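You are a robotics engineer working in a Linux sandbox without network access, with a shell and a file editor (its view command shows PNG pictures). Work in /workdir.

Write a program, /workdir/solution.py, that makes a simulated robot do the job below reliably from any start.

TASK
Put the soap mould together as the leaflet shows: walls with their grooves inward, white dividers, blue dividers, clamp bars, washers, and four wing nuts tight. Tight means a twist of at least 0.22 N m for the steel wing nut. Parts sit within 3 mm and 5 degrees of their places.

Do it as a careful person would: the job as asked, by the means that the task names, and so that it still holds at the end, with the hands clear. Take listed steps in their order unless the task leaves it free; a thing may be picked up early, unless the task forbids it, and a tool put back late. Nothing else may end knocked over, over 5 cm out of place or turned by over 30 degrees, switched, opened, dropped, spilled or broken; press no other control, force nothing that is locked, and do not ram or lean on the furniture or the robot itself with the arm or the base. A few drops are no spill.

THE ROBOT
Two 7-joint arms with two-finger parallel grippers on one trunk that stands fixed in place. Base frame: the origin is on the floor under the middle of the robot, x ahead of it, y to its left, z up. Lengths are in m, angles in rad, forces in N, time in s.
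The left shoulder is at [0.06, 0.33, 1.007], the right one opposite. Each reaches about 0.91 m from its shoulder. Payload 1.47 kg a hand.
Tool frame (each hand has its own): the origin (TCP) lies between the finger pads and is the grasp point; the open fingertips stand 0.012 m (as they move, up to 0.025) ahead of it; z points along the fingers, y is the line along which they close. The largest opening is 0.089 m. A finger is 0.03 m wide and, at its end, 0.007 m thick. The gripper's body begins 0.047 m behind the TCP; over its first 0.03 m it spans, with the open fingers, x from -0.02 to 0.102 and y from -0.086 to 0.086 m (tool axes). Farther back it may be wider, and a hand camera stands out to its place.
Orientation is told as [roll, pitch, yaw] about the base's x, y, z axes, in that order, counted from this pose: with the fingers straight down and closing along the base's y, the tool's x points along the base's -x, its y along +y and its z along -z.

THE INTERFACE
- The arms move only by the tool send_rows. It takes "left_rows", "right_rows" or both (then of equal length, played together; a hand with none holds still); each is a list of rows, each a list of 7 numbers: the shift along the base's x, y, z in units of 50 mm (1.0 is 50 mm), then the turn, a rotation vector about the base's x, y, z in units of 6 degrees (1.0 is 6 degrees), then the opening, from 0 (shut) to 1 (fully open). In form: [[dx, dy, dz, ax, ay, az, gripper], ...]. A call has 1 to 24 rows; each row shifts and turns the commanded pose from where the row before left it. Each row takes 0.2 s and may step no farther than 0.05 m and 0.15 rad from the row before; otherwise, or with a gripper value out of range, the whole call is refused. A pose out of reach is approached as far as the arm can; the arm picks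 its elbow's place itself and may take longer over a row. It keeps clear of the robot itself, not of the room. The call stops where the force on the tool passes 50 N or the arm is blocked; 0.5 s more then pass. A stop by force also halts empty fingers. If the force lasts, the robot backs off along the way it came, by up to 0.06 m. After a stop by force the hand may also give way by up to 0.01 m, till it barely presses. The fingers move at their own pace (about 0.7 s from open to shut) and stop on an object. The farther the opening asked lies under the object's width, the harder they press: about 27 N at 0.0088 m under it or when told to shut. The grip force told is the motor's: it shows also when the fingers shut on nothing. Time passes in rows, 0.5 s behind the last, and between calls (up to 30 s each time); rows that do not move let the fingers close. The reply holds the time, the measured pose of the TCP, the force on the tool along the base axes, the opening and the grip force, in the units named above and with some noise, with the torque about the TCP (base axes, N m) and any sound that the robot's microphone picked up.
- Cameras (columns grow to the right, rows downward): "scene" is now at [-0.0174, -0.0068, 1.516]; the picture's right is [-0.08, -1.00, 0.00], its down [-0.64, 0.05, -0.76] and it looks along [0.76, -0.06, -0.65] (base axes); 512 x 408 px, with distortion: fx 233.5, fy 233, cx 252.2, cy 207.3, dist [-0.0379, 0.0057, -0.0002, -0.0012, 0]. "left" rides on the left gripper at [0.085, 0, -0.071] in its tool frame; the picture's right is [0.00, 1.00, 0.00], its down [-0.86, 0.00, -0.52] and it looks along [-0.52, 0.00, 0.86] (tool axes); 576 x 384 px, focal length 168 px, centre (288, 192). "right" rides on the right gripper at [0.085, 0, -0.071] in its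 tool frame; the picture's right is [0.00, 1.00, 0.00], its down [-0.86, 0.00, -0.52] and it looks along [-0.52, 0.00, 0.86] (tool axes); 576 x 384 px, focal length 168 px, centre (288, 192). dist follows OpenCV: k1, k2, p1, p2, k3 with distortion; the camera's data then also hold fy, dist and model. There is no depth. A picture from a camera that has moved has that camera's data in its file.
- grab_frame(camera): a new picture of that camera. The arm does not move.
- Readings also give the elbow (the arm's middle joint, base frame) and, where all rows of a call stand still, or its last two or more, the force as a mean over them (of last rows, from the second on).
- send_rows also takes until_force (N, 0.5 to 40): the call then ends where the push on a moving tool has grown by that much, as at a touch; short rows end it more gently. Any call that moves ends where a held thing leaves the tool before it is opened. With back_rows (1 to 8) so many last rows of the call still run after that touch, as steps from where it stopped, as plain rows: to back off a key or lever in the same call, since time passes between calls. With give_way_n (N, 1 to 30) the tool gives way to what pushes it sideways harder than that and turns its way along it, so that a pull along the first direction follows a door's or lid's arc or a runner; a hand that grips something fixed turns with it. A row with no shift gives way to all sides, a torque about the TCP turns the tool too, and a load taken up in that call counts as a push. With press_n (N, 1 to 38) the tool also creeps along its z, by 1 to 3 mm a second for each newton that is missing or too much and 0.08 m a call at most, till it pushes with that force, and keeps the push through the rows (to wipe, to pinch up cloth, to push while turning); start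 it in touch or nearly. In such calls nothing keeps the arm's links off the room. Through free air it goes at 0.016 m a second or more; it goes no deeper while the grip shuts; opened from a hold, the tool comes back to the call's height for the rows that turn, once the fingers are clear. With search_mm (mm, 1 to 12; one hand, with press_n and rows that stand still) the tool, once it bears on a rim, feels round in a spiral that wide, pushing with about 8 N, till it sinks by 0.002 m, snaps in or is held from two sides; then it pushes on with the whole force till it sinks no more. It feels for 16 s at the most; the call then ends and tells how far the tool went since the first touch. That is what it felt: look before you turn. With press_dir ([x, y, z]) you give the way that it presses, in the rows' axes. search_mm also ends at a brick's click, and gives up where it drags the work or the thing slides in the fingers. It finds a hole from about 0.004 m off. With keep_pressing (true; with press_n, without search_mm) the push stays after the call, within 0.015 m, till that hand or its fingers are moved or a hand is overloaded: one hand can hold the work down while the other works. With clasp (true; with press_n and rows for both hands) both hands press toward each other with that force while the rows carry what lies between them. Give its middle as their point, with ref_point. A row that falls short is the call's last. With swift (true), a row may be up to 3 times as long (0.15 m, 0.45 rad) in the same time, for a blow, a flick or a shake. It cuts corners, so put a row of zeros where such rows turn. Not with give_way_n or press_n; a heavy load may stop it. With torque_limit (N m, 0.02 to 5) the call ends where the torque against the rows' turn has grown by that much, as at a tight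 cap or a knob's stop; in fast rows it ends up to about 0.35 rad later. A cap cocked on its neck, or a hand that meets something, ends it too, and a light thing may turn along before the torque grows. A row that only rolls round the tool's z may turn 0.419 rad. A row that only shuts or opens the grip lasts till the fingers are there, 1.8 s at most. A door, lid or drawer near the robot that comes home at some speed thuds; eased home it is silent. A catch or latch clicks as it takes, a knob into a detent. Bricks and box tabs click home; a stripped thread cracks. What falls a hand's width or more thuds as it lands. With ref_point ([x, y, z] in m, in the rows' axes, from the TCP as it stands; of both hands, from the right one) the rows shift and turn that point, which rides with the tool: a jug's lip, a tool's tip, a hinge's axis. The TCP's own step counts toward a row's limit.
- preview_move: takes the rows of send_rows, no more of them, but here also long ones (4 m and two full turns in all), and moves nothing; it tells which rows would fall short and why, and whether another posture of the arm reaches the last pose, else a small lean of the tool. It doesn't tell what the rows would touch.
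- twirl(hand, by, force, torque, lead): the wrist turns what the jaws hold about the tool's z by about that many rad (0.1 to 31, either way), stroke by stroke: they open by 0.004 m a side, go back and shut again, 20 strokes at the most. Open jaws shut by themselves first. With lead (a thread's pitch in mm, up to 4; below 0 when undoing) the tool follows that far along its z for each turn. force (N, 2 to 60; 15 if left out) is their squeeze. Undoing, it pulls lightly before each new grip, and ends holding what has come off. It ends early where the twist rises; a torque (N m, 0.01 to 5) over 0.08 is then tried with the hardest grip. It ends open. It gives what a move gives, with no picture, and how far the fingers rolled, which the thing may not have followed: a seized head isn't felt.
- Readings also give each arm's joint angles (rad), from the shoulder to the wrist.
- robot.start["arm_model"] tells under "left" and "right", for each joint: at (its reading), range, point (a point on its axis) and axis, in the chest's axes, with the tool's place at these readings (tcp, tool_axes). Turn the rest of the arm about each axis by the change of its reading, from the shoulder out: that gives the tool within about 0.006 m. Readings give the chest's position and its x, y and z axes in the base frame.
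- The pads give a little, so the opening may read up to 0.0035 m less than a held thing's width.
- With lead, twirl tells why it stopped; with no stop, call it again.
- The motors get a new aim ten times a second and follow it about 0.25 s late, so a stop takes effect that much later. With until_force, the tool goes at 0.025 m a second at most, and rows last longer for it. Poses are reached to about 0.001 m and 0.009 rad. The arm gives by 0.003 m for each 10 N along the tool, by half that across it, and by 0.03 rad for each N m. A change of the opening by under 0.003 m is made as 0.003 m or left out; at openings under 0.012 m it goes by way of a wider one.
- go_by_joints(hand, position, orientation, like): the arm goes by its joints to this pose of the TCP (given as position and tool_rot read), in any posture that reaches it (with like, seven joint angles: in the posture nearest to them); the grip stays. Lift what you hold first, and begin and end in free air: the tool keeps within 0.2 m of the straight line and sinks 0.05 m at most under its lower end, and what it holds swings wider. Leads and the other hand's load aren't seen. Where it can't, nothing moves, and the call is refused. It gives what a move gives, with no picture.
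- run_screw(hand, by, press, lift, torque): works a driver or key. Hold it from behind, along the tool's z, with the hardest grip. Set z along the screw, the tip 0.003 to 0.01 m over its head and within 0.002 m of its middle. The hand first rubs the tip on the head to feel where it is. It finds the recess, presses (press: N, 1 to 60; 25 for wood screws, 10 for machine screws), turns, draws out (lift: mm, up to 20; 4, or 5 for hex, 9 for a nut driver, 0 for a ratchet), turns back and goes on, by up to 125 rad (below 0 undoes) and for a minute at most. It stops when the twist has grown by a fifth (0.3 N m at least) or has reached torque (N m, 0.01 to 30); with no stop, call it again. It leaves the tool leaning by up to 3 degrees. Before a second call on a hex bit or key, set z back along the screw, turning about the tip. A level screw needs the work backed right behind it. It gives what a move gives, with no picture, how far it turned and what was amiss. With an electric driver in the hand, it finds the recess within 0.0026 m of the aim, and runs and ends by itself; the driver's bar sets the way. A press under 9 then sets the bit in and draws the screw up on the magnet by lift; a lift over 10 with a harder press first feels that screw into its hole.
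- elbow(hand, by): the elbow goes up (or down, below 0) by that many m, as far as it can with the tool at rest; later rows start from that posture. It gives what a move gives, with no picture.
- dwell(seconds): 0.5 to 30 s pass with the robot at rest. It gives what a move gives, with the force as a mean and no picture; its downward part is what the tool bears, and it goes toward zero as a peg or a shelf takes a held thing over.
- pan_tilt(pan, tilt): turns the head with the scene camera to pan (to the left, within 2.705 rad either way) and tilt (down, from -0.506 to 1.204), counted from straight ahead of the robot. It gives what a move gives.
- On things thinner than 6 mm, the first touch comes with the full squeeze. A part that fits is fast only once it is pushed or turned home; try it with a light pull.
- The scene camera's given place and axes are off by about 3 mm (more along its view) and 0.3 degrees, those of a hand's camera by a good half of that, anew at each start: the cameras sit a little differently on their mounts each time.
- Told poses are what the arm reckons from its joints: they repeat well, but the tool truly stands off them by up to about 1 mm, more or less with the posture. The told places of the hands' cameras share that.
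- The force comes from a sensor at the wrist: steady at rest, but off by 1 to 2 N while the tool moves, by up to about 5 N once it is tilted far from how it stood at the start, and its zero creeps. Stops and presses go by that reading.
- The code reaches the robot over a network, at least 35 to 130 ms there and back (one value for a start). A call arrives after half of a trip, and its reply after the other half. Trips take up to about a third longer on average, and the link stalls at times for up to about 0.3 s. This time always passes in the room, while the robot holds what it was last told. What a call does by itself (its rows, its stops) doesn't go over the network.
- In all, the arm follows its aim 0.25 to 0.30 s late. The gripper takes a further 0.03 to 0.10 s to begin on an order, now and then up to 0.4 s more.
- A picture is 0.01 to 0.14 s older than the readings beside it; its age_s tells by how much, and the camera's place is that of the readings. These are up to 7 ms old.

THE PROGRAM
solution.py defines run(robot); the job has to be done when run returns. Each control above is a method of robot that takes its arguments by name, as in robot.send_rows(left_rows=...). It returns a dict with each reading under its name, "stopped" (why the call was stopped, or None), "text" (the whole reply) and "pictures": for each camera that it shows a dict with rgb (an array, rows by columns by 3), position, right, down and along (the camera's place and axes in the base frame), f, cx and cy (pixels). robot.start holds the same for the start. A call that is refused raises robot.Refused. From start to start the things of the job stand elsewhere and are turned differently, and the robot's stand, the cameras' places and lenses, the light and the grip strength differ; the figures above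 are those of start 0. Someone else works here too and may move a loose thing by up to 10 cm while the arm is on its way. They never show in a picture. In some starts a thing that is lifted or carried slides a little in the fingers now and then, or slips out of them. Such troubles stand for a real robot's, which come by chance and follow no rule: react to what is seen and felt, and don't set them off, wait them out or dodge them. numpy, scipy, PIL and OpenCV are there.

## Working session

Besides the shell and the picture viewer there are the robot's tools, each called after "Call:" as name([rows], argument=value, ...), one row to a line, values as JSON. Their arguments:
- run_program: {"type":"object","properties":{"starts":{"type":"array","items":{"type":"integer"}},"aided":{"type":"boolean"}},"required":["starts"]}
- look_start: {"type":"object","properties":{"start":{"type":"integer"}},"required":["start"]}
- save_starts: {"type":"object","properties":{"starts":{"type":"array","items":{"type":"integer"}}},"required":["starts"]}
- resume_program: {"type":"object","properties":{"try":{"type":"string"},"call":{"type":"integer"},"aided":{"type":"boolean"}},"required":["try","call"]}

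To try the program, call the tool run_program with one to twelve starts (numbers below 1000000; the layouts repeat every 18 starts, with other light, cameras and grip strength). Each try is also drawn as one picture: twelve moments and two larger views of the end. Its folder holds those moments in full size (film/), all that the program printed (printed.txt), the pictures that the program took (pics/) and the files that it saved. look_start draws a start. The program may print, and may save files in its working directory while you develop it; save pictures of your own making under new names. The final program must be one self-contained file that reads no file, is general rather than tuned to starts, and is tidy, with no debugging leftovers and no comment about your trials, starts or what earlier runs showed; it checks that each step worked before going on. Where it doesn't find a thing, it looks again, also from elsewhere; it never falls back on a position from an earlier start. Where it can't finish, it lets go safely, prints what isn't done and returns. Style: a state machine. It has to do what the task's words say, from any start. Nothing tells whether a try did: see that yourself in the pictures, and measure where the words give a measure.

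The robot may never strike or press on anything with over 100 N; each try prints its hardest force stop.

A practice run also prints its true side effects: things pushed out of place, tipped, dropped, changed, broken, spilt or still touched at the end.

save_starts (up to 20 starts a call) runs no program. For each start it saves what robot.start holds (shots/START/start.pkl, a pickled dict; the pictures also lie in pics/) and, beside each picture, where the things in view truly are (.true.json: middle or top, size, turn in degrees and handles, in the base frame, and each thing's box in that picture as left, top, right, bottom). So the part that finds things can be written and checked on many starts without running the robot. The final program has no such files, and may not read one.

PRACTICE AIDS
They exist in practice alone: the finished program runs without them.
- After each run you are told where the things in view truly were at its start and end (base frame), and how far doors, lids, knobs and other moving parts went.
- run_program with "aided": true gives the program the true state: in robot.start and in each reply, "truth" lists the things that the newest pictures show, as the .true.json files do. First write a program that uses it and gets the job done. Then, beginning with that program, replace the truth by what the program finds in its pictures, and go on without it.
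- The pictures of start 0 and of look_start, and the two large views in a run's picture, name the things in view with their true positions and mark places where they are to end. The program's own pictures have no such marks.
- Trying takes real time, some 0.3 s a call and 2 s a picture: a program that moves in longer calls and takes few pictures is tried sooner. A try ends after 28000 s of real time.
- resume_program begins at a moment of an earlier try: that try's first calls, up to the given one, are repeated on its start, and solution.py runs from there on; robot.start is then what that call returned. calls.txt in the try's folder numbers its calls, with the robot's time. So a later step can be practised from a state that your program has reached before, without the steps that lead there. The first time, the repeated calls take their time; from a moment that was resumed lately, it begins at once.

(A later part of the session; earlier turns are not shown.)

View /workdir/tmp/a.png

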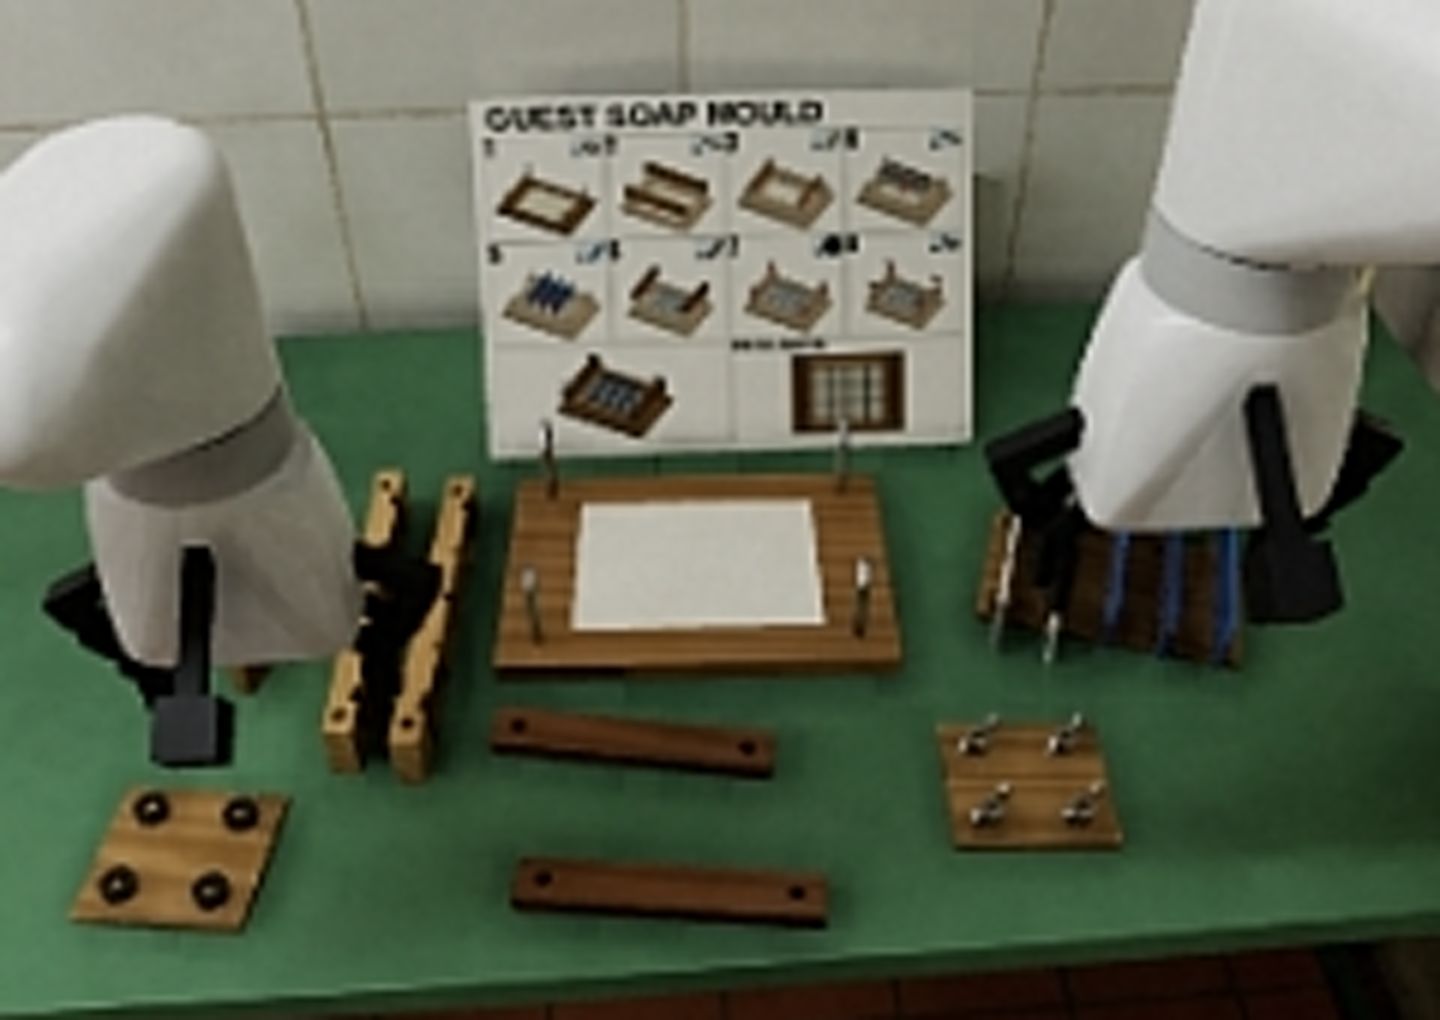

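View /workdir/tmp/b.png

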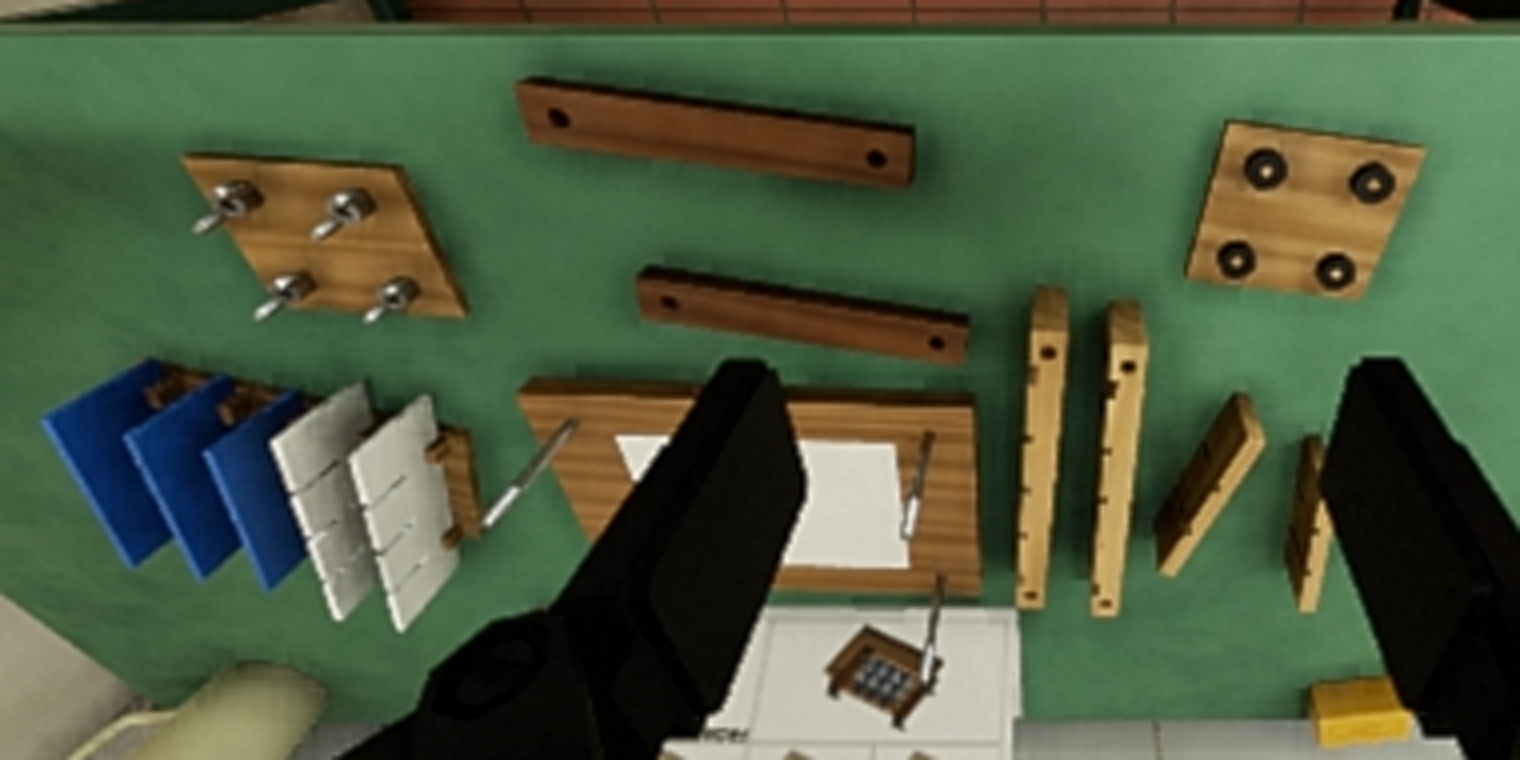

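```bash
cd /workdir; python3 - <<'E'
import cv2, numpy as np, pickle
for g in range(2):
    ims=[]
    for s in range(9*g,9*g+9):
        im=cv2.imread(f'shots/{s}/pics/000_scene.png')
        cv2.putText(im,str(s),(5,25),0,1,(0,0,255),2)
        ims.append(im)
    cv2.imwrite(f'tmp/all{g}.png',np.vstack([np.hstack(ims[i*3:i*3+3]) for i in range(3)]))
for s in range(18):
    d=pickle.load(open(f'shots/{s}/start.pkl','rb'))
    print(s,d['left_position'],d['right_position'],d['left_joint angles'],d['right_joint angles'],d['chest position'],d['head pan, tilt'],[ (c,p['f'],p['rgb'].shape[:2], 'dist' in p) for c,p in d['pictures'].items()])
E
```

```text
0 [0.4303, 0.1698, 1.0141] [0.4013, -0.231, 1.0944] [0.684, -0.257, -0.25, 2.162, -0.066, 1.229, -2.677] [1.356, -0.642, -0.749, 2.054, -0.419, 1.587, -2.431] [0.0001, -0.0, 1.0069] [-0.08, 0.702] [('scene', 233.5, (408, 512), True), ('right', 167.9, (384, 576), False), ('left', 167.9, (384, 576), False)]
1 [0.4576, 0.1903, 1.0392] [0.4068, -0.2206, 1.0452] [1.25, -0.295, -0.803, 2.035, -0.216, 1.319, -2.616] [1.361, -0.63, -0.801, 2.178, -0.442, 1.445, -2.414] [-0.0001, -0.0001, 1.0069] [-0.115, 0.953] [('scene', 241.8, (408, 512), True), ('right', 167.9, (384, 576), False), ('left', 167.9, (384, 576), False)]
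2 [0.3727, 0.1218, 1.1114] [0.3649, -0.1424, 1.1033] [1.054, -0.367, -0.368, 1.963, -0.129, 1.522, -2.426] [1.009, -0.431, -0.349, 2.039, -0.143, 1.511, -2.443] [-0.0001, -0.0, 1.0069] [0.005, 0.831] [('scene', 248.2, (408, 512), True), ('right', 167.9, (384, 576), False), ('left', 167.9, (384, 576), False)]
3 [0.3741, 0.1159, 1.1127] [0.4326, -0.165, 1.0751] [0.909, -0.333, -0.25, 1.948, -0.082, 1.517, -2.464] [1.48, -0.415, -0.862, 1.974, -0.314, 1.45, -2.442] [0.0001, -0.0001, 1.007] [-0.002, 0.848] [('scene', 281.4, (408, 512), True), ('right', 167.9, (384, 576), False), ('left', 167.9, (384, 576), False)]
4 [0.3656, 0.1382, 1.0951] [0.401, -0.2313, 1.0409] [0.955, -0.415, -0.307, 2.058, -0.122, 1.484, -2.459] [1.34, -0.67, -0.792, 2.211, -0.461, 1.452, -2.412] [0.0002, -0.0001, 1.0072] [0.002, 0.84] [('scene', 237.6, (408, 512), True), ('right', 167.9, (384, 576), False), ('left', 167.9, (384, 576), False)]
5 [0.4652, 0.2437, 1.0209] [0.4193, -0.1958, 1.0776] [1.325, -0.407, -0.956, 2.098, -0.342, 1.306, -2.641] [1.415, -0.524, -0.808, 2.033, -0.372, 1.494, -2.433] [-0.0001, 0.0001, 1.0071] [-0.002, 0.787] [('scene', 232.5, (408, 512), True), ('right', 167.9, (384, 576), False), ('left', 167.9, (384, 576), False)]
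6 [0.3751, 0.1153, 1.0672] [0.3651, -0.1424, 1.0961] [0.915, -0.346, -0.262, 2.087, -0.091, 1.388, -2.459] [1.019, -0.436, -0.361, 2.061, -0.147, 1.491, -2.44] [0.0, -0.0001, 1.0069] [-0.075, 0.84] [('scene', 209.6, (408, 512), True), ('right', 167.9, (384, 576), False), ('left', 167.9, (384, 576), False)]
7 [0.3643, 0.1434, 1.1085] [0.4175, -0.1995, 1.0486] [1.054, -0.438, -0.382, 2.023, -0.159, 1.531, -2.429] [1.412, -0.552, -0.831, 2.124, -0.403, 1.424, -2.417] [0.0001, -0.0001, 1.007] [0.084, 0.834] [('scene', 268.6, (408, 512), True), ('right', 167.9, (384, 576), False), ('left', 167.9, (384, 576), False)]
8 [0.3702, 0.1284, 1.1099] [0.4264, -0.1795, 1.0494] [1.056, -0.387, -0.375, 1.983, -0.14, 1.524, -2.426] [1.456, -0.482, -0.86, 2.08, -0.367, 1.4, -2.423] [-0.0, 0.0001, 1.0071] [0.087, 0.853] [('scene', 270.1, (408, 512), True), ('right', 167.9, (384, 576), False), ('left', 167.9, (384, 576), False)]
9 [0.3585, 0.1573, 1.103] [0.3433, -0.6135, 1.1115] [0.925, -0.468, -0.3, 2.073, -0.133, 1.518, -2.478] [-0.946, -0.255, 0.136, 1.89, 0.035, 1.504, 2.325] [0.0001, -0.0001, 1.0069] [-0.014, 0.853] [('scene', 225.0, (408, 512), True), ('right', 167.9, (384, 576), False), ('left', 167.9, (384, 576), False)]
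10 [0.4214, 0.1909, 1.0797] [0.4203, -0.1944, 1.0312] [0.67, -0.321, -0.25, 2.033, -0.084, 1.421, -2.702] [1.407, -0.525, -0.846, 2.161, -0.394, 1.365, -2.423] [0.0, 0.0002, 1.0068] [-0.009, 0.845] [('scene', 238.8, (408, 512), True), ('right', 167.9, (384, 576), False), ('left', 167.9, (384, 576), False)]
11 [0.3543, 0.1669, 1.1172] [0.408, -0.2184, 1.0773] [1.061, -0.511, -0.398, 2.044, -0.188, 1.58, -2.433] [1.365, -0.602, -0.771, 2.082, -0.407, 1.522, -2.431] [0.0001, -0.0001, 1.0069] [-0.054, 0.841] [('scene', 253.3, (408, 512), True), ('right', 167.9, (384, 576), False), ('left', 167.9, (384, 576), False)]
12 [0.4357, 0.1559, 1.0291] [0.3708, -0.1266, 1.119] [0.695, -0.223, -0.236, 2.091, -0.056, 1.269, -2.662] [0.983, -0.368, -0.316, 1.95, -0.112, 1.541, -2.45] [0.0, 0.0001, 1.0069] [-0.024, 0.85] [('scene', 245.2, (408, 512), True), ('right', 167.9, (384, 576), False), ('left', 167.9, (384, 576), False)]
13 [0.431, 0.1683, 1.0662] [0.4301, -0.1717, 1.0484] [0.689, -0.262, -0.241, 2.019, -0.063, 1.375, -2.674] [1.473, -0.45, -0.876, 2.065, -0.347, 1.388, -2.426] [-0.0001, -0.0001, 1.0071] [-0.152, 0.663] [('scene', 234.2, (408, 512), True), ('right', 167.9, (384, 576), False), ('left', 167.9, (384, 576), False)]
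14 [0.4476, 0.2153, 1.0491] [0.4363, -0.1541, 1.0365] [1.222, -0.384, -0.785, 2.061, -0.274, 1.365, -2.613] [1.452, -0.361, -0.873, 2.061, -0.281, 1.328, -2.461] [0.0001, -0.0001, 1.007] [0.009, 0.866] [('scene', 267.5, (408, 512), True), ('right', 167.9, (384, 576), False), ('left', 167.9, (384, 576), False)]
15 [0.4185, 0.1963, 1.0891] [0.4288, -0.1735, 1.0422] [0.661, -0.333, -0.25, 2.016, -0.082, 1.45, -2.709] [1.435, -0.442, -0.855, 2.086, -0.335, 1.368, -2.442] [-0.0001, -0.0, 1.0069] [-0.056, 0.852] [('scene', 235.0, (408, 512), True), ('right', 167.9, (384, 576), False), ('left', 167.9, (384, 576), False)]
16 [0.3728, 0.1193, 1.0872] [0.3685, -0.1305, 1.0868] [0.995, -0.363, -0.326, 2.037, -0.115, 1.45, -2.44] [1.047, -0.405, -0.375, 2.063, -0.147, 1.461, -2.426] [0.0001, 0.0001, 1.007] [-0.042, 0.845] [('scene', 263.5, (408, 512), True), ('right', 167.9, (384, 576), False), ('left', 167.9, (384, 576), False)]
17 [0.3724, 0.1198, 1.1076] [0.3655, -0.1399, 1.1022] [0.918, -0.349, -0.26, 1.974, -0.089, 1.506, -2.464] [1.014, -0.424, -0.351, 2.037, -0.141, 1.506, -2.44] [0.0, -0.0001, 1.007] [0.058, 0.866] [('scene', 233.0, (408, 512), True), ('right', 167.9, (384, 576), False), ('left', 167.9, (384, 576), False)]
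```

View /workdir/tmp/all0.png

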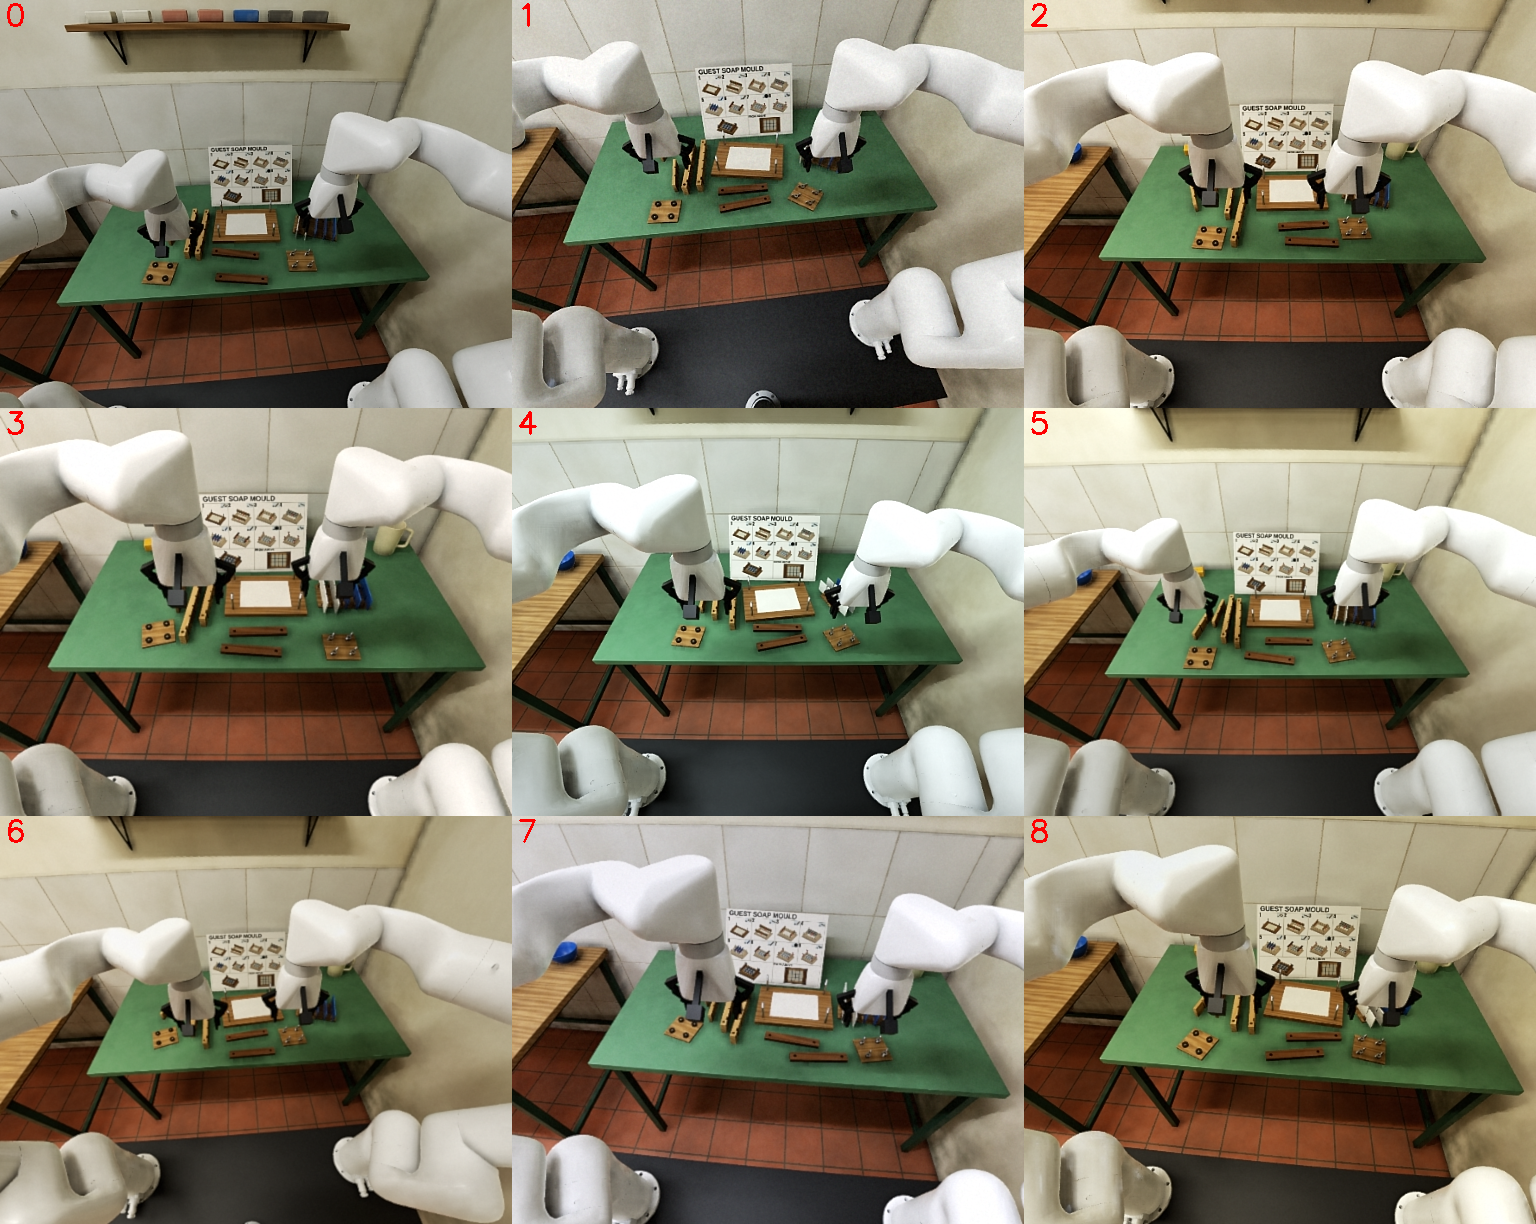

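View /workdir/tmp/all1.png

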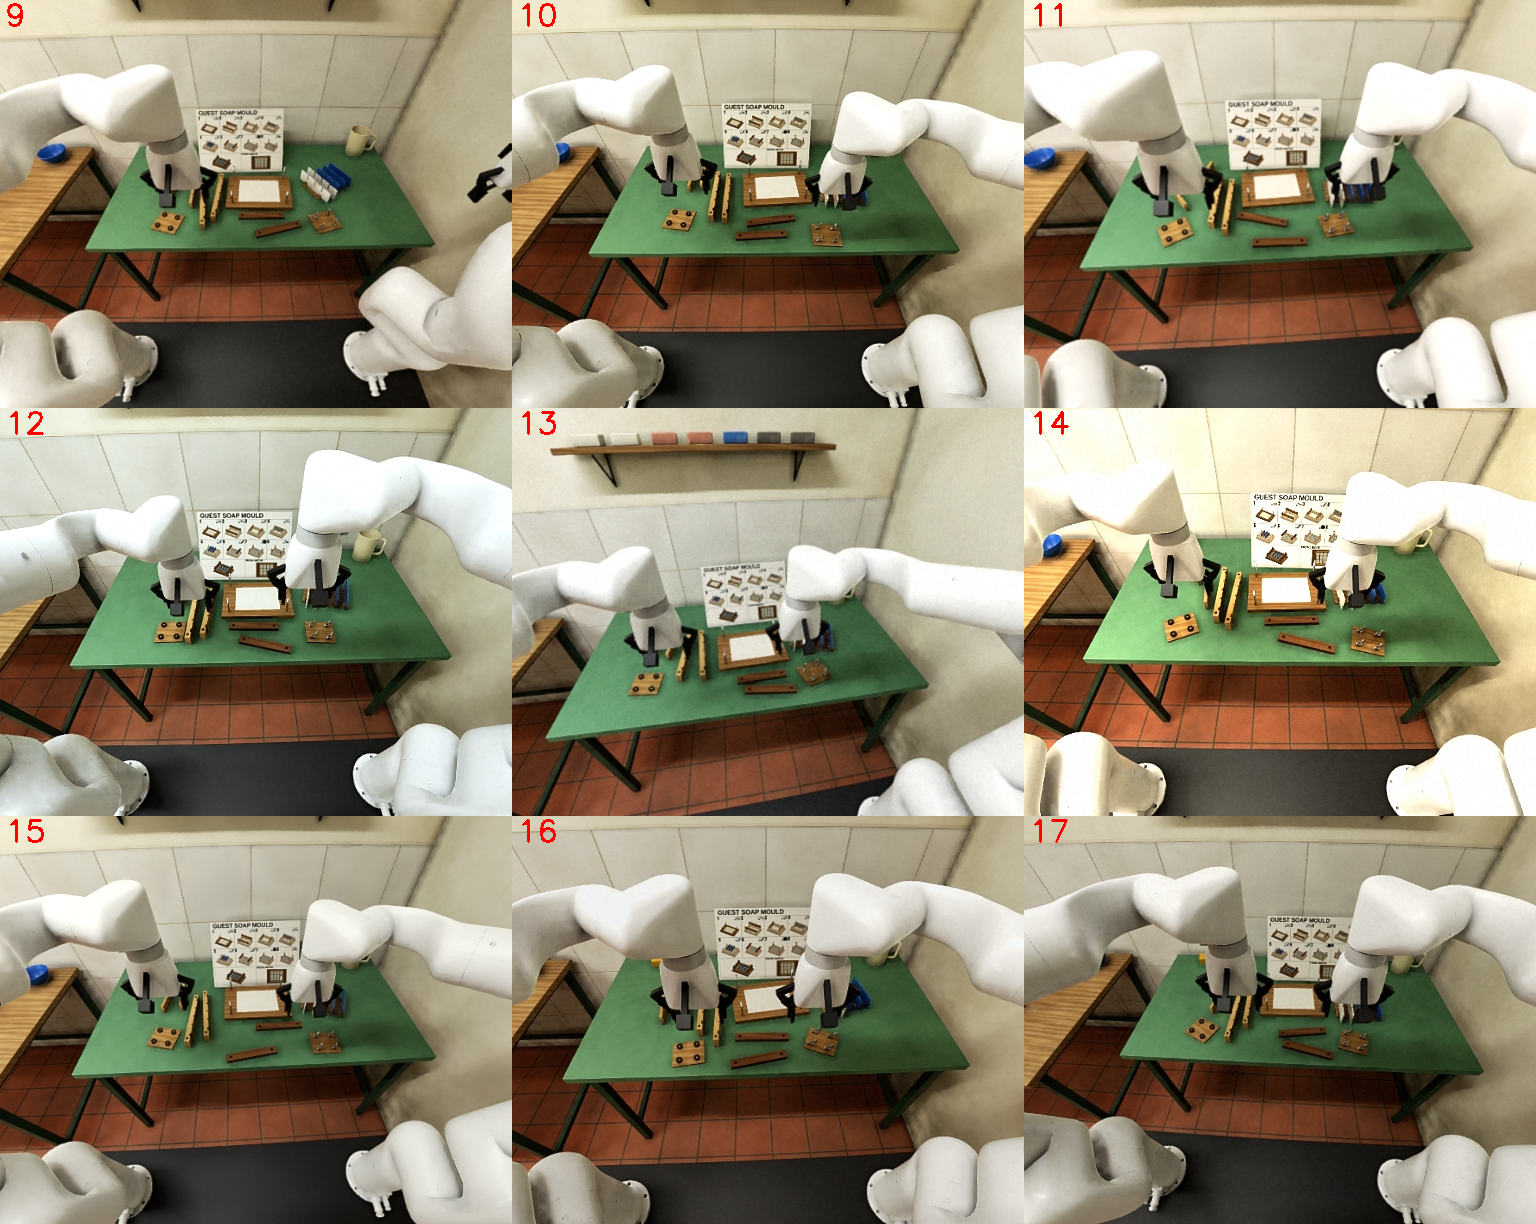

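```bash
cd /workdir; mkdir -p dev; cat > dev/lib0.py <<'E'
import time, pickle
import numpy as np, cv2
from scipy.spatial.transform import Rotation as Rot
R0=np.diag([-1.,1,-1])
def ori(yaw=0,pitch=0,roll=0):
    return Rot.from_euler('xyz',[roll,pitch,yaw],degrees=True).as_matrix()@R0
class Bot:
    def __init__(s,robot):
        s.r=robot; s.last=robot.start; s.g={h:min(1,robot.start[h+'_width']/0.0888) for h in('left','right')}; s.n=0; s.log=[]
    def pose(s,h):
        return np.array(s.last[h+'_position']),Rot.from_euler('xyz',s.last[h+'_tool_rot']).as_matrix()@R0
    def rows(s,h,p,R,g=None,step=0.045,astep=0.14):
        p0,Ra=s.pose(h)
        d=np.array(p)-p0; w=Rot.from_matrix(R@Ra.T).as_rotvec()
        n=int(max(1,np.ceil(np.linalg.norm(d)/step),np.ceil(np.linalg.norm(w)/astep)))
        if g is not None: s.g[h]=g
        return [[*map(float,d/n/0.05),*map(float,w/n/np.radians(6)),float(s.g[h])]]*n
    def send(s,h,rows,**k):
        t=time.time()
        s.last=s.r.send_rows(**{h+'_rows':rows},**k)
        s.dt=time.time()-t
        return s.last
    def move(s,h,p,R,g=None,step=0.045,quiet=False,**k):
        rows=s.rows(h,p,R,g,step)
        while rows:
            s.send(h,rows[:24],**k); rows=rows[24:]
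            if s.last['stopped']: break
        q,Q=s.pose(h)
        if not quiet: print('move',h,np.round(p,4),'err mm',np.round((q-p)*1e3,1),'deg',round(np.degrees(Rot.from_matrix(Q@R.T).magnitude()),2),'stop',s.last['stopped'],'F',s.last[h+'_contact_force'],'w',s.last[h+'_width'],'t',s.last['time'],'dt',round(s.dt,2))
        return s.last
    def grip(s,h,g):
        s.g[h]=g
        s.send(h,[[0,0,0,0,0,0,g]])
        print('grip',h,g,'w',s.last[h+'_width'],'gf',s.last[h+'_gripper_force'],'F',s.last[h+'_contact_force'])
    def snap(s,cam,name):
        t=time.time()
        r=s.r.grab_frame(camera=cam)
        p=dict(r['pictures'][cam]); p['rgb']=np.array(p['rgb'])
        d={k:v for k,v in r.items() if k!='pictures'}
        pickle.dump((p,d),open(f'{name}.pkl','wb'))
        cv2.imwrite(f'{name}.png',p['rgb'][...,::-1])
        print('snap',name,round(time.time()-t,2))
        return r
    def look(s,h,target,dist,name,yaw=0,pitch=0,roll=0):
        R=ori(yaw,pitch,roll)
        cam=np.array(target)-R@np.array([-0.516,0,0.8566])*dist
        s.move(h,cam-R@np.array([0.085,0,-0.071]),R)
        return s.snap(h,name)
E
cat > dev/e1.py <<'E'
def run(robot):
    b=Bot(robot)
    print([a for a in dir(robot) if not a.startswith('_')])
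    r=b.move('left',[0.45,0.2,1.0],ori())
    print(r['text']); print({k:type(v) for k,v in r.items()}); print(type(r['pictures']),list(r['pictures'].keys()))
    for h,p in [('left',[0.76,0.3,0.8]),('left',[0.78,0.3,0.8]),('left',[0.80,0.3,0.8]),('right',[0.84,-0.16,0.84]),('right',[0.76,-0.05,0.84])]:
        p0,_=b.pose(h)
        d=(np.array(p)-p0)/0.05
        r=robot.preview_move(**{h+'_rows':[[*map(float,d),0,0,0,1]]})
        print(h,p,r['text'] if 'text' in r else r)
        print(list(r.keys()))
    b.move('left',[0.35,0.4,1.05],ori())
    b.move('right',[0.35,-0.45,1.05],ori())
    r=b.snap('scene','scene'); print(r['text']); print(list(r.keys()))
    b.move('right',[0.62,-0.15,0.95],ori())
    b.move('right',[0.80,-0.06,0.95],ori(0,-55))
    b.snap('right','leaf1')
    b.move('right',[0.84,-0.06,0.92],ori(0,-50))
    b.snap('right','leaf2')
    b.move('right',[0.70,-0.05,0.88],ori(0,-10))
    b.snap('right','base1')
    b.move('right',[0.62,-0.16,0.86],ori(0,0))
    b.snap('right','base2')
    b.move('right',[0.62,-0.25,0.90],ori(0,0))
    b.move('right',[0.70,-0.36,0.86],ori(-20,0))
    b.snap('right','rack1')
    b.move('right',[0.62,-0.25,0.90],ori(0,0))
    b.move('right',[0.55,-0.25,0.82],ori(0,0))
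    r=b.snap('right','nut1'); print(r.get('truth'))
    b.move('right',[0.55,-0.25,0.82],ori(90,0))
    r=b.snap('right','nut2')
    b.move('right',[0.55,-0.25,0.80],ori(45,0))
    r=b.snap('right','nut3')
    b.move('right',[0.45,-0.35,1.0],ori(0,0))
    b.move('left',[0.55,0.30,0.80],ori())
    b.snap('left','wash1')
    b.move('left',[0.62,0.18,0.83],ori())
    b.snap('left','wall1')
    b.move('left',[0.70,0.15,0.83],ori(90))
    b.snap('left','wall2')
    b.move('left',[0.72,0.27,0.83],ori(90))
    b.snap('left','wall3')
    b.move('left',[0.72,0.27,0.83],ori(0))
    b.snap('left','wall4')
    b.move('left',[0.70,0.20,0.83],ori(-90))
    b.snap('left','wall5')
    print(b.last['text'])
E
cat dev/lib0.py dev/e1.py > solution.py
```

```text
(no output)
```

Call:
run_program(starts=[0], aided=true)

```text
start 0: the program ran to its end; ended at 44 s after 41 calls; force stops 0; side effects: none; picture: runs/002_start0/film.png
truly, at the start (base frame, m): mould base middle [0.763, -0.046, 0.789], turned -93.0 degrees; long mould wall middle [0.716, 0.149, 0.762], turned 176.0 degrees; short mould wall middle [0.739, 0.264, 0.762], turned 161.0 degrees; clamp bar middle [0.48, -0.011, 0.747], turned -98.0 degrees; long mould wall middle [0.727, 0.201, 0.762], turned 178.0 degrees; short mould wall middle [0.783, 0.348, 0.762], turned -176.0 degrees; clamp bar middle [0.6, 0.009, 0.747], turned -101.0 degrees; long white divider middle [0.754, -0.291, 0.775], turned -20.0 degrees; long white divider middle [0.74, -0.329, 0.775], turned -20.0 degrees; short blue divider middle [0.727, -0.366, 0.775], turned -20.0 degrees; short blue divider middle [0.713, -0.404, 0.775], turned -20.0 degrees; short blue divider middle [0.7, -0.442, 0.775], turned -20.0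 degrees; thick washer middle [0.506, 0.335, 0.752], turned -98.0 degrees; thick washer middle [0.564, 0.327, 0.752], turned -98.0 degrees; thick washer middle [0.498, 0.276, 0.752], turned -98.0 degrees; thick washer middle [0.555, 0.268, 0.752], turned -98.0 degrees
truly, at the end (base frame, m): mould base middle [0.763, -0.046, 0.789], turned -93.0 degrees; long mould wall middle [0.716, 0.149, 0.762], turned 176.0 degrees; short mould wall middle [0.739, 0.264, 0.762], turned 161.0 degrees; clamp bar middle [0.48, -0.011, 0.747], turned -98.0 degrees; long mould wall middle [0.727, 0.201, 0.762], turned 178.0 degrees; short mould wall middle [0.783, 0.348, 0.762], turned -176.0 degrees; clamp bar middle [0.6, 0.009, 0.747], turned -101.0 degrees; long white divider middle [0.754, -0.291, 0.775], turned -20.0 degrees; long white divider middle [0.74, -0.329, 0.775], turned -20.0 degrees; short blue divider middle [0.727, -0.366, 0.775], turned -20.0 degrees; short blue divider middle [0.713, -0.404, 0.775], turned -20.0 degrees; short blue divider middle [0.7, -0.442, 0.775], turned -20.0 degrees; thick washer middle [0.506, 0.335, 0.752], turned -98.0 degrees; thick washer middle [0.564, 0.327, 0.752], turned -98.0 degrees; thick washer middle [0.498, 0.276, 0.752], turned -98.0 degrees; thick washer middle [0.555, 0.268, 0.752], turned -98.0 degrees
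: [0.022, 0.022, 0.009], 'yaw': -98.0, 'tilt': 0, 'foot_top_z': [0.748, 0.757]}, {'name': 'thick washer', 'centre': [0.498, 0.276, 0.752], 'size': [0.022, 0.022, 0.009], 'yaw': -98.0, 'tilt': 0, 'foot_top_z': [0.748, 0.757]}, {'name': 'thick washer', 'centre': [0.555, 0.268, 0.752], 'size': [0.022, 0.022, 0.009], 'yaw': -98.0, 'tilt': 0, 'foot_top_z': [0.748, 0.757]}]
move right [ 0.55 -0.25  0.82] err mm [ 1.1 -0.9  0.6] deg 38.21 stop None F [0.3, -0.1, -0.1] w 0.0888 t 27.1 dt 1.59
snap nut2 0.51
move right [ 0.55 -0.25  0.8 ] err mm [-1.1  0.7 -0.7] deg 0.37 stop None F [0.0, -0.1, 0.1] w 0.0888 t 28.2 dt 0.53
snap nut3 0.44
move right [ 0.45 -0.35  1.  ] err mm [-0.2  0.  -0.4] deg 0.43 stop None F [-0.1, -0.3, 0.0] w 0.0888 t 30.1 dt 1.0
move left [0.55 0.3  0.8 ] err mm [-0.4  0.2  0. ] deg 0.11 stop None F [0.9, -0.3, -0.1] w 0.0888 t 32.8 dt 1.6
snap wash1 0.43
move left [0.62 0.18 0.83] err mm [-0.2 -1.3 -0.2] deg 0.16 stop None F [1.2, 0.1, -0.4] w 0.0888 t 34.6 dt 0.86
snap wall1 0.43
move left [0.7  0.15 0.83] err mm [0.1 0.1 0.5] deg 0.24 stop None F [0.2, -0.3, -0.2] w 0.0888 t 37.7 dt 1.56
snap wall2 0.69
move left [0.72 0.27 0.83] err mm [-0.4 -0.2 -0.3] deg 0.24 stop None F [0.2, -0.2, 0.0] w 0.0888 t 39.1 dt 0.68
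snap wall3 0.46
move left [0.72 0.27 0.83] err mm [0.2 1.1 0.1] deg 0.38 stop None F [0.3, 0.4, -0.1] w 0.0888 t 42.4 dt 1.63
snap wall4 0.43
move left [0.7  0.2  0.83] err mm [12.6 44.7 -0.6] deg 57.63 stop None F [0.1, -0.1, 0.0] w 0.0888 t 44.2 dt 0.87
snap wall5 0.59
time: 44.2
left_position: [0.7126, 0.2447, 0.8294]
left_tool_rot: [-0.007, -0.004, -0.565]
left_contact_force: [0.1, -0.1, 0.0]
left_ft_torque: [0.01, 0.02, 0.01]
left_width: 0.0888
left_gripper_force: 0.0
left_joint angles: [2.587, -1.384, -1.635, 1.206, -1.367, 1.574, -3.063]
left_elbow: [0.333, 0.4381, 1.058]
left hand out of reach, approached as far as the arm can: row 5 (row 5: joint 7 at its end (1 is at the shoulder); short by 0.004 m and 0.087 rad)
right_position: [0.4502, -0.3497, 0.9995]
right_tool_rot: [-0.003, 0.006, -0.004]
right_contact_force: [0.1, -0.2, -0.1]
right_ft_torque: [0.03, 0.01, 0.01]
right_width: 0.0888
right_gripper_force: 0.0
right_joint angles: [1.761, -1.393, -0.991, 2.117, -1.086, 1.955, -2.255]
right_elbow: [0.1569, -0.6, 1.0872]
left joints allow a turn about the tool's z of: [0.0, -6.283]
chest position: [0.0001, -0.0, 1.0069]
chest axes: [[1.0, 0.0001, 0.0], [-0.0001, 1.0, 0.0], [0.0, 0.0, 1.0]]
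head pan, tilt: [-0.08, 0.702]
```

```bash
cd /workdir; ls runs/002_start0 runs/002_start0/pics | head -80; cut -c1-420 runs/002_start0/printed.txt | head -90; head -20 runs/002_start0/calls.txt | cut -c1-250
```

```text
runs/002_start0:
base1.pkl
base1.png
base2.pkl
base2.png
calls.txt
film
film.png
leaf1.pkl
leaf1.png
leaf2.pkl
leaf2.png
nut1.pkl
nut1.png
nut2.pkl
nut2.png
nut3.pkl
nut3.png
pics
printed.txt
rack1.pkl
rack1.png
scene.pkl
scene.png
solution.py
wall1.pkl
wall1.png
wall2.pkl
wall2.png
wall3.pkl
wall3.png
wall4.pkl
wall4.png
wall5.pkl
wall5.png
wash1.pkl
wash1.png

runs/002_start0/pics:
000_left.json
000_left.png
000_right.json
000_right.png
000_scene.json
000_scene.png
010_scene.json
010_scene.png
014_right.json
014_right.png
016_right.json
016_right.png
018_right.json
018_right.png
021_right.json
021_right.png
024_right.json
024_right.png
028_right.json
028_right.png
030_right.json
030_right.png
032_right.json
032_right.png
036_left.json
036_left.png
038_left.json
038_left.png
041_left.json
041_left.png
043_left.json
043_left.png
045_left.json
045_left.png
048_left.json
048_left.png
['Refused', 'start']
move left [0.45 0.2  1.  ] err mm [0.6 0.  0.1] deg 0.16 stop None F [0.3, -0.9, 0.0] w 0.0888 t 0.8 dt 0.42
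time: 0.8
left_position: [0.4506, 0.2, 1.0001]
left_tool_rot: [-0.002, 0.002, 0.0]
left_contact_force: [0.3, -0.9, 0.0]
left_ft_torque: [0.13, 0.05, 0.0]
left_width: 0.0888
left_gripper_force: 0.0
left_joint angles: [0.651, -0.223, -0.304, 2.169, -0.07, 1.187, -2.761]
left_elbow: [0.057, 0.352, 1.3038]
right_position: [0.4013, -0.2311, 1.0943]
right_tool_rot: [0.002, 0.0, -0.002]
right_contact_force: [0.2, -0.1, 0.0]
right_ft_torque: [0.0, 0.03, 0.0]
right_width: 0.0888
right_gripper_force: 0.1
right_joint angles: [1.356, -0.644, -0.747, 2.054, -0.419, 1.587, -2.431]
right_elbow: [0.0638, -0.4792, 1.2651]
left joints allow a turn about the tool's z of: [0.349, -5.934]
chest position: [0.0001, -0.0, 1.0069]
chest axes: [[1.0, 0.0, -0.0001], [0.0, 1.0, 0.0], [0.0001, 0.0, 1.0]]
head pan, tilt: [-0.08, 0.702]
{'stopped': <class 'NoneType'>, 'text': <class 'str'>, 'time': <class 'float'>, 'left_position': <class 'list'>, 'left_tool_rot': <class 'list'>, 'left_contact_force': <class 'list'>, 'left_ft_torque': <class 'list'>, 'left_width': <class 'float'>, 'left_gripper_force': <class 'float'>, 'left_joint angles': <class 'list'>, 'left_elbow': <class 'list'>, 'right_position': <class 'list'>, 'right_tool_rot': <class 'list'
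<class 'dict'> []
left [0.76, 0.3, 0.8] every row is in reach
['stopped', 'text', 'every row is in reach', 'truth', 'pictures']
left [0.78, 0.3, 0.8] every row is in reach
['stopped', 'text', 'every row is in reach', 'truth', 'pictures']
left [0.8, 0.3, 0.8] left hand would fall short: row 1 (row 1: joint 7 at its end (1 is at the shoulder); short by 0.02 m and 0.0 rad; no clear posture reaches the last pose from here; it does with the tool turned by [0.0, -0.262, 0.0] rad about the base axes)
['stopped', 'text', 'left hand would fall short', 'truth', 'pictures']
right [0.84, -0.16, 0.84] right hand would fall short: row 1 (row 1: joint 1 at its end (1 is at the shoulder); short by 0.109 m and 0.0 rad; no clear posture reaches the last pose from here)
['stopped', 'text', 'right hand would fall short', 'truth', 'pictures']
right [0.76, -0.05, 0.84] right hand would fall short: row 1 (row 1: the arm is stretched; short by 0.044 m and 0.0 rad; no clear posture reaches the last pose from here; it does with the tool turned by [0.367, -0.367, 0.0] rad about the base axes)
['stopped', 'text', 'right hand would fall short', 'truth', 'pictures']
move left [0.35 0.4  1.05] err mm [-1.6  0.2 -1. ] deg 0.21 stop None F [0.5, 0.4, 0.0] w 0.0888 t 3.2 dt 0.85
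move right [ 0.35 -0.45  1.05] err mm [-0.3  0.4  0.7] deg 0.11 stop None F [0.0, -0.1, 0.0] w 0.0888 t 5.9 dt 1.2
snap scene 0.72
taken
['stopped', 'text', 'taken', 'truth', 'pictures']
move right [ 0.62 -0.15  0.95] err mm [-0.2 -1.  -0.7] deg 0.2 stop None F [0.3, 0.0, -0.1] w 0.0888 t 9.5 dt 1.57
move right [ 0.8  -0.06  0.95] err mm [-0.3  0.8  0.1] deg 0.38 stop None F [0.0, -0.4, -0.1] w 0.0888 t 12.3 dt 1.26
snap leaf1 0.64
move right [ 0.84 -0.06  0.92] err mm [0.  0.1 0.5] deg 0.5 stop None F [-0.2, -0.2, 0.6] w 0.0888 t 13.5 dt 0.47
snap leaf2 0.36
move right [ 0.7  -0.05  0.88] err mm [ 0.2 -0.1  0.1] deg 0.14 stop None F [0.4, -0.3, -0.1] w 0.0888 t 15.4 dt 0.94
snap base1 0.45
move right [ 0.62 -0.16  0.86] err mm [-0.1  0.9 -0.5] deg 0.46 stop None F [-0.1, -0.2, -0.2] w 0.0888 t 17.8 dt 1.14
snap base2 0.61
move right [ 0.62 -0.25  0.9 ] err mm [-0.2 -0.6 -0.3] deg 0.2 stop None F [0.2, -0.3, 0.0] w 0.0888 t 19.3 dt 0.73
move right [ 0.7  -0.36  0.86] err mm [ 0.4 -0.1  0.2] deg 0.33 stop None F [0.2, -0.2, 0.0] w 0.0888 t 20.9 dt 0.8
snap rack1 0.46
move right [ 0.62 -0.25  0.9 ] err mm [-0.9  0.1  0.5] deg 0.53 stop None F [0.3, -0.3, -0.2] w 0.0888 t 22.5 dt 0.74
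move right [ 0.55 -0.25  0.82] err mm [-0.1  0.3  0.2] deg 0.0 stop None F [0.0, -0.2, -0.1] w 0.0888 t 23.9 dt 0.71
snap nut1 0.62
[{'name': 'mould base', 'centre': [0.763, -0.046, 0.789], 'size': [0.296, 0.208, 0.099], 'yaw': -93.0, 'tilt': 0, 'foot_top_z': [0.74, 0.839]}, {'name': 'long mould wall', 'centre': [0.716, 0.149, 0.762], 'size': [0.268, 0.02, 0.045], 'yaw': 176.0, 'tilt': 0, 'foot_top_z': [0.74, 0.785]}, {'name': 'short mould wall', 'centre': [0.739, 0.264, 0.762], 'size': [0.148, 0.012, 0.045], 'yaw': 161.0, 'tilt': 0, 'foot_top_z'
move right [ 0.55 -0.25  0.82] err mm [ 1.1 -0.9  0.6] deg 38.21 stop None F [0.3, -0.1, -0.1] w 0.0888 t 27.1 dt 1.59
snap nut2 0.51
move right [ 0.55 -0.25  0.8 ] err mm [-1.1  0.7 -0.7] deg 0.37 stop None F [0.0, -0.1, 0.1] w 0.0888 t 28.2 dt 0.53
snap nut3 0.44
move right [ 0.45 -0.35  1.  ] err mm [-0.2  0.  -0.4] deg 0.43 stop None F [-0.1, -0.3, 0.0] w 0.0888 t 30.1 dt 1.0
move left [0.55 0.3  0.8 ] err mm [-0.4  0.2  0. ] deg 0.11 stop None F [0.9, -0.3, -0.1] w 0.0888 t 32.8 dt 1.6
snap wash1 0.43
move left [0.62 0.18 0.83] err mm [-0.2 -1.3 -0.2] deg 0.16 stop None F [1.2, 0.1, -0.4] w 0.0888 t 34.6 dt 0.86
snap wall1 0.43
move left [0.7  0.15 0.83] err mm [0.1 0.1 0.5] deg 0.24 stop None F [0.2, -0.3, -0.2] w 0.0888 t 37.7 dt 1.56
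snap wall2 0.69
move left [0.72 0.27 0.83] err mm [-0.4 -0.2 -0.3] deg 0.24 stop None F [0.2, -0.2, 0.0] w 0.0888 t 39.1 dt 0.68
snap wall3 0.46
move left [0.72 0.27 0.83] err mm [0.2 1.1 0.1] deg 0.38 stop None F [0.3, 0.4, -0.1] w 0.0888 t 42.4 dt 1.63
snap wall4 0.43
move left [0.7  0.2  0.83] err mm [12.6 44.7 -0.6] deg 57.63 stop None F [0.1, -0.1, 0.0] w 0.0888 t 44.2 dt 0.87
snap wall5 0.59
time: 44.2
left_position: [0.7126, 0.2447, 0.8294]
left_tool_rot: [-0.007, -0.004, -0.565]
left_contact_force: [0.1, -0.1, 0.0]
left_ft_torque: [0.01, 0.02, 0.01]
left_width: 0.0888
left_gripper_force: 0.0
left_joint angles: [2.587, -1.384, -1.635, 1.206, -1.367, 1.574, -3.063]
left_elbow: [0.333, 0.4381, 1.058]
left hand out of reach, approached as far as the arm can: row 5 (row 5: joint 7 at its end (1 is at the shoulder); short by 0.004 m and 0.087 rad)
right_position: [0.4502, -0.3497, 0.9995]
right_tool_rot: [-0.003, 0.006, -0.004]
right_contact_force: [0.1, -0.2, -0.1]
right_ft_torque: [0.03, 0.01, 0.01]
right_width: 0.0888
right_gripper_force: 0.0
right_joint angles: [1.761, -1.393, -0.991, 2.117, -1.086, 1.955, -2.255]
1 0.8 s send_rows
2 0.9 s preview_move
3 1.0 s preview_move
4 1.1 s preview_move
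5 1.2 s preview_move
6 1.3 s preview_move
7 3.2 s send_rows
8 5.9 s send_rows
9 6.0 s grab_frame
10 9.5 s send_rows
11 12.3 s send_rows
12 12.4 s grab_frame
13 13.5 s send_rows
14 13.6 s grab_frame
15 15.4 s send_rows
16 15.5 s grab_frame
17 17.8 s send_rows
18 17.9 s grab_frame
19 19.3 s send_rows
20 20.9 s send_rows
```

View /workdir/runs/002_start0/film.png

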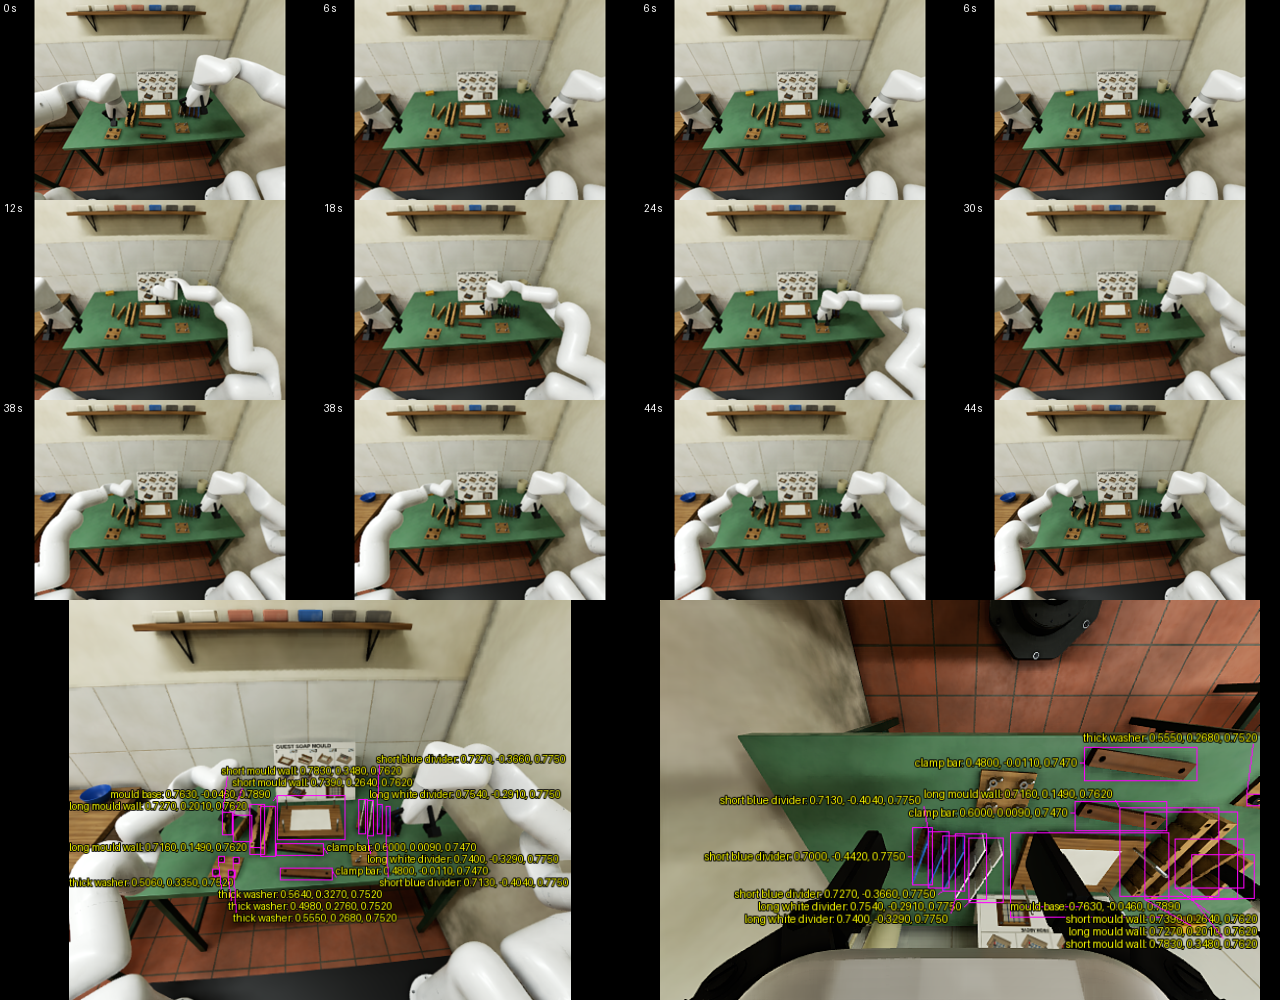

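```bash
cd /workdir; cat > mont.py <<'E'
import sys,cv2,numpy as np
# mont.py out scale cols files...   (pictures turned by 180 degrees unless NOFLIP)
import os
out,sc,cols=sys.argv[1],float(sys.argv[2]),int(sys.argv[3])
ims=[]
for f in sys.argv[4:]:
    im=cv2.imread(f)
    if not os.environ.get('NOFLIP'): im=im[::-1,::-1]
    if os.environ.get('GAMMA'): im=(255*(im/255.)**float(os.environ['GAMMA'])).astype(np.uint8)
    if os.environ.get('CROP'):
        x0,y0,x1,y1=map(int,os.environ['CROP'].split(',')); im=im[y0:y1,x0:x1]
    im=cv2.resize(np.ascontiguousarray(im),None,fx=sc,fy=sc,interpolation=cv2.INTER_CUBIC if sc>1 else cv2.INTER_AREA)
    cv2.putText(im,os.path.basename(f)[:-4],(5,18),0,0.6,(0,255,255),1,cv2.LINE_AA)
    ims.append(im)
H=max(i.shape[0] for i in ims); W=max(i.shape[1] for i in ims)
ims=[cv2.copyMakeBorder(i,0,H-i.shape[0],0,W-i.shape[1],0) for i in ims]
while len(ims)%cols: ims.append(np.zeros_like(ims[0]))
cv2.imwrite(out,np.vstack([np.hstack(ims[i:i+cols]) for i in range(0,len(ims),cols)]))
E
R=runs/002_start0; python3 mont.py tmp/a.png 2.6 1 $R/leaf2.png; python3 mont.py tmp/b.png 1.5 2 $R/base1.png $R/base2.png $R/rack1.png $R/nut3.png;  python3 mont.py tmp/c.png 1.5 2 $R/wash1.png $R/wall1.png $R/wall2.png $R/wall3.png
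```

```text
(no output)
```

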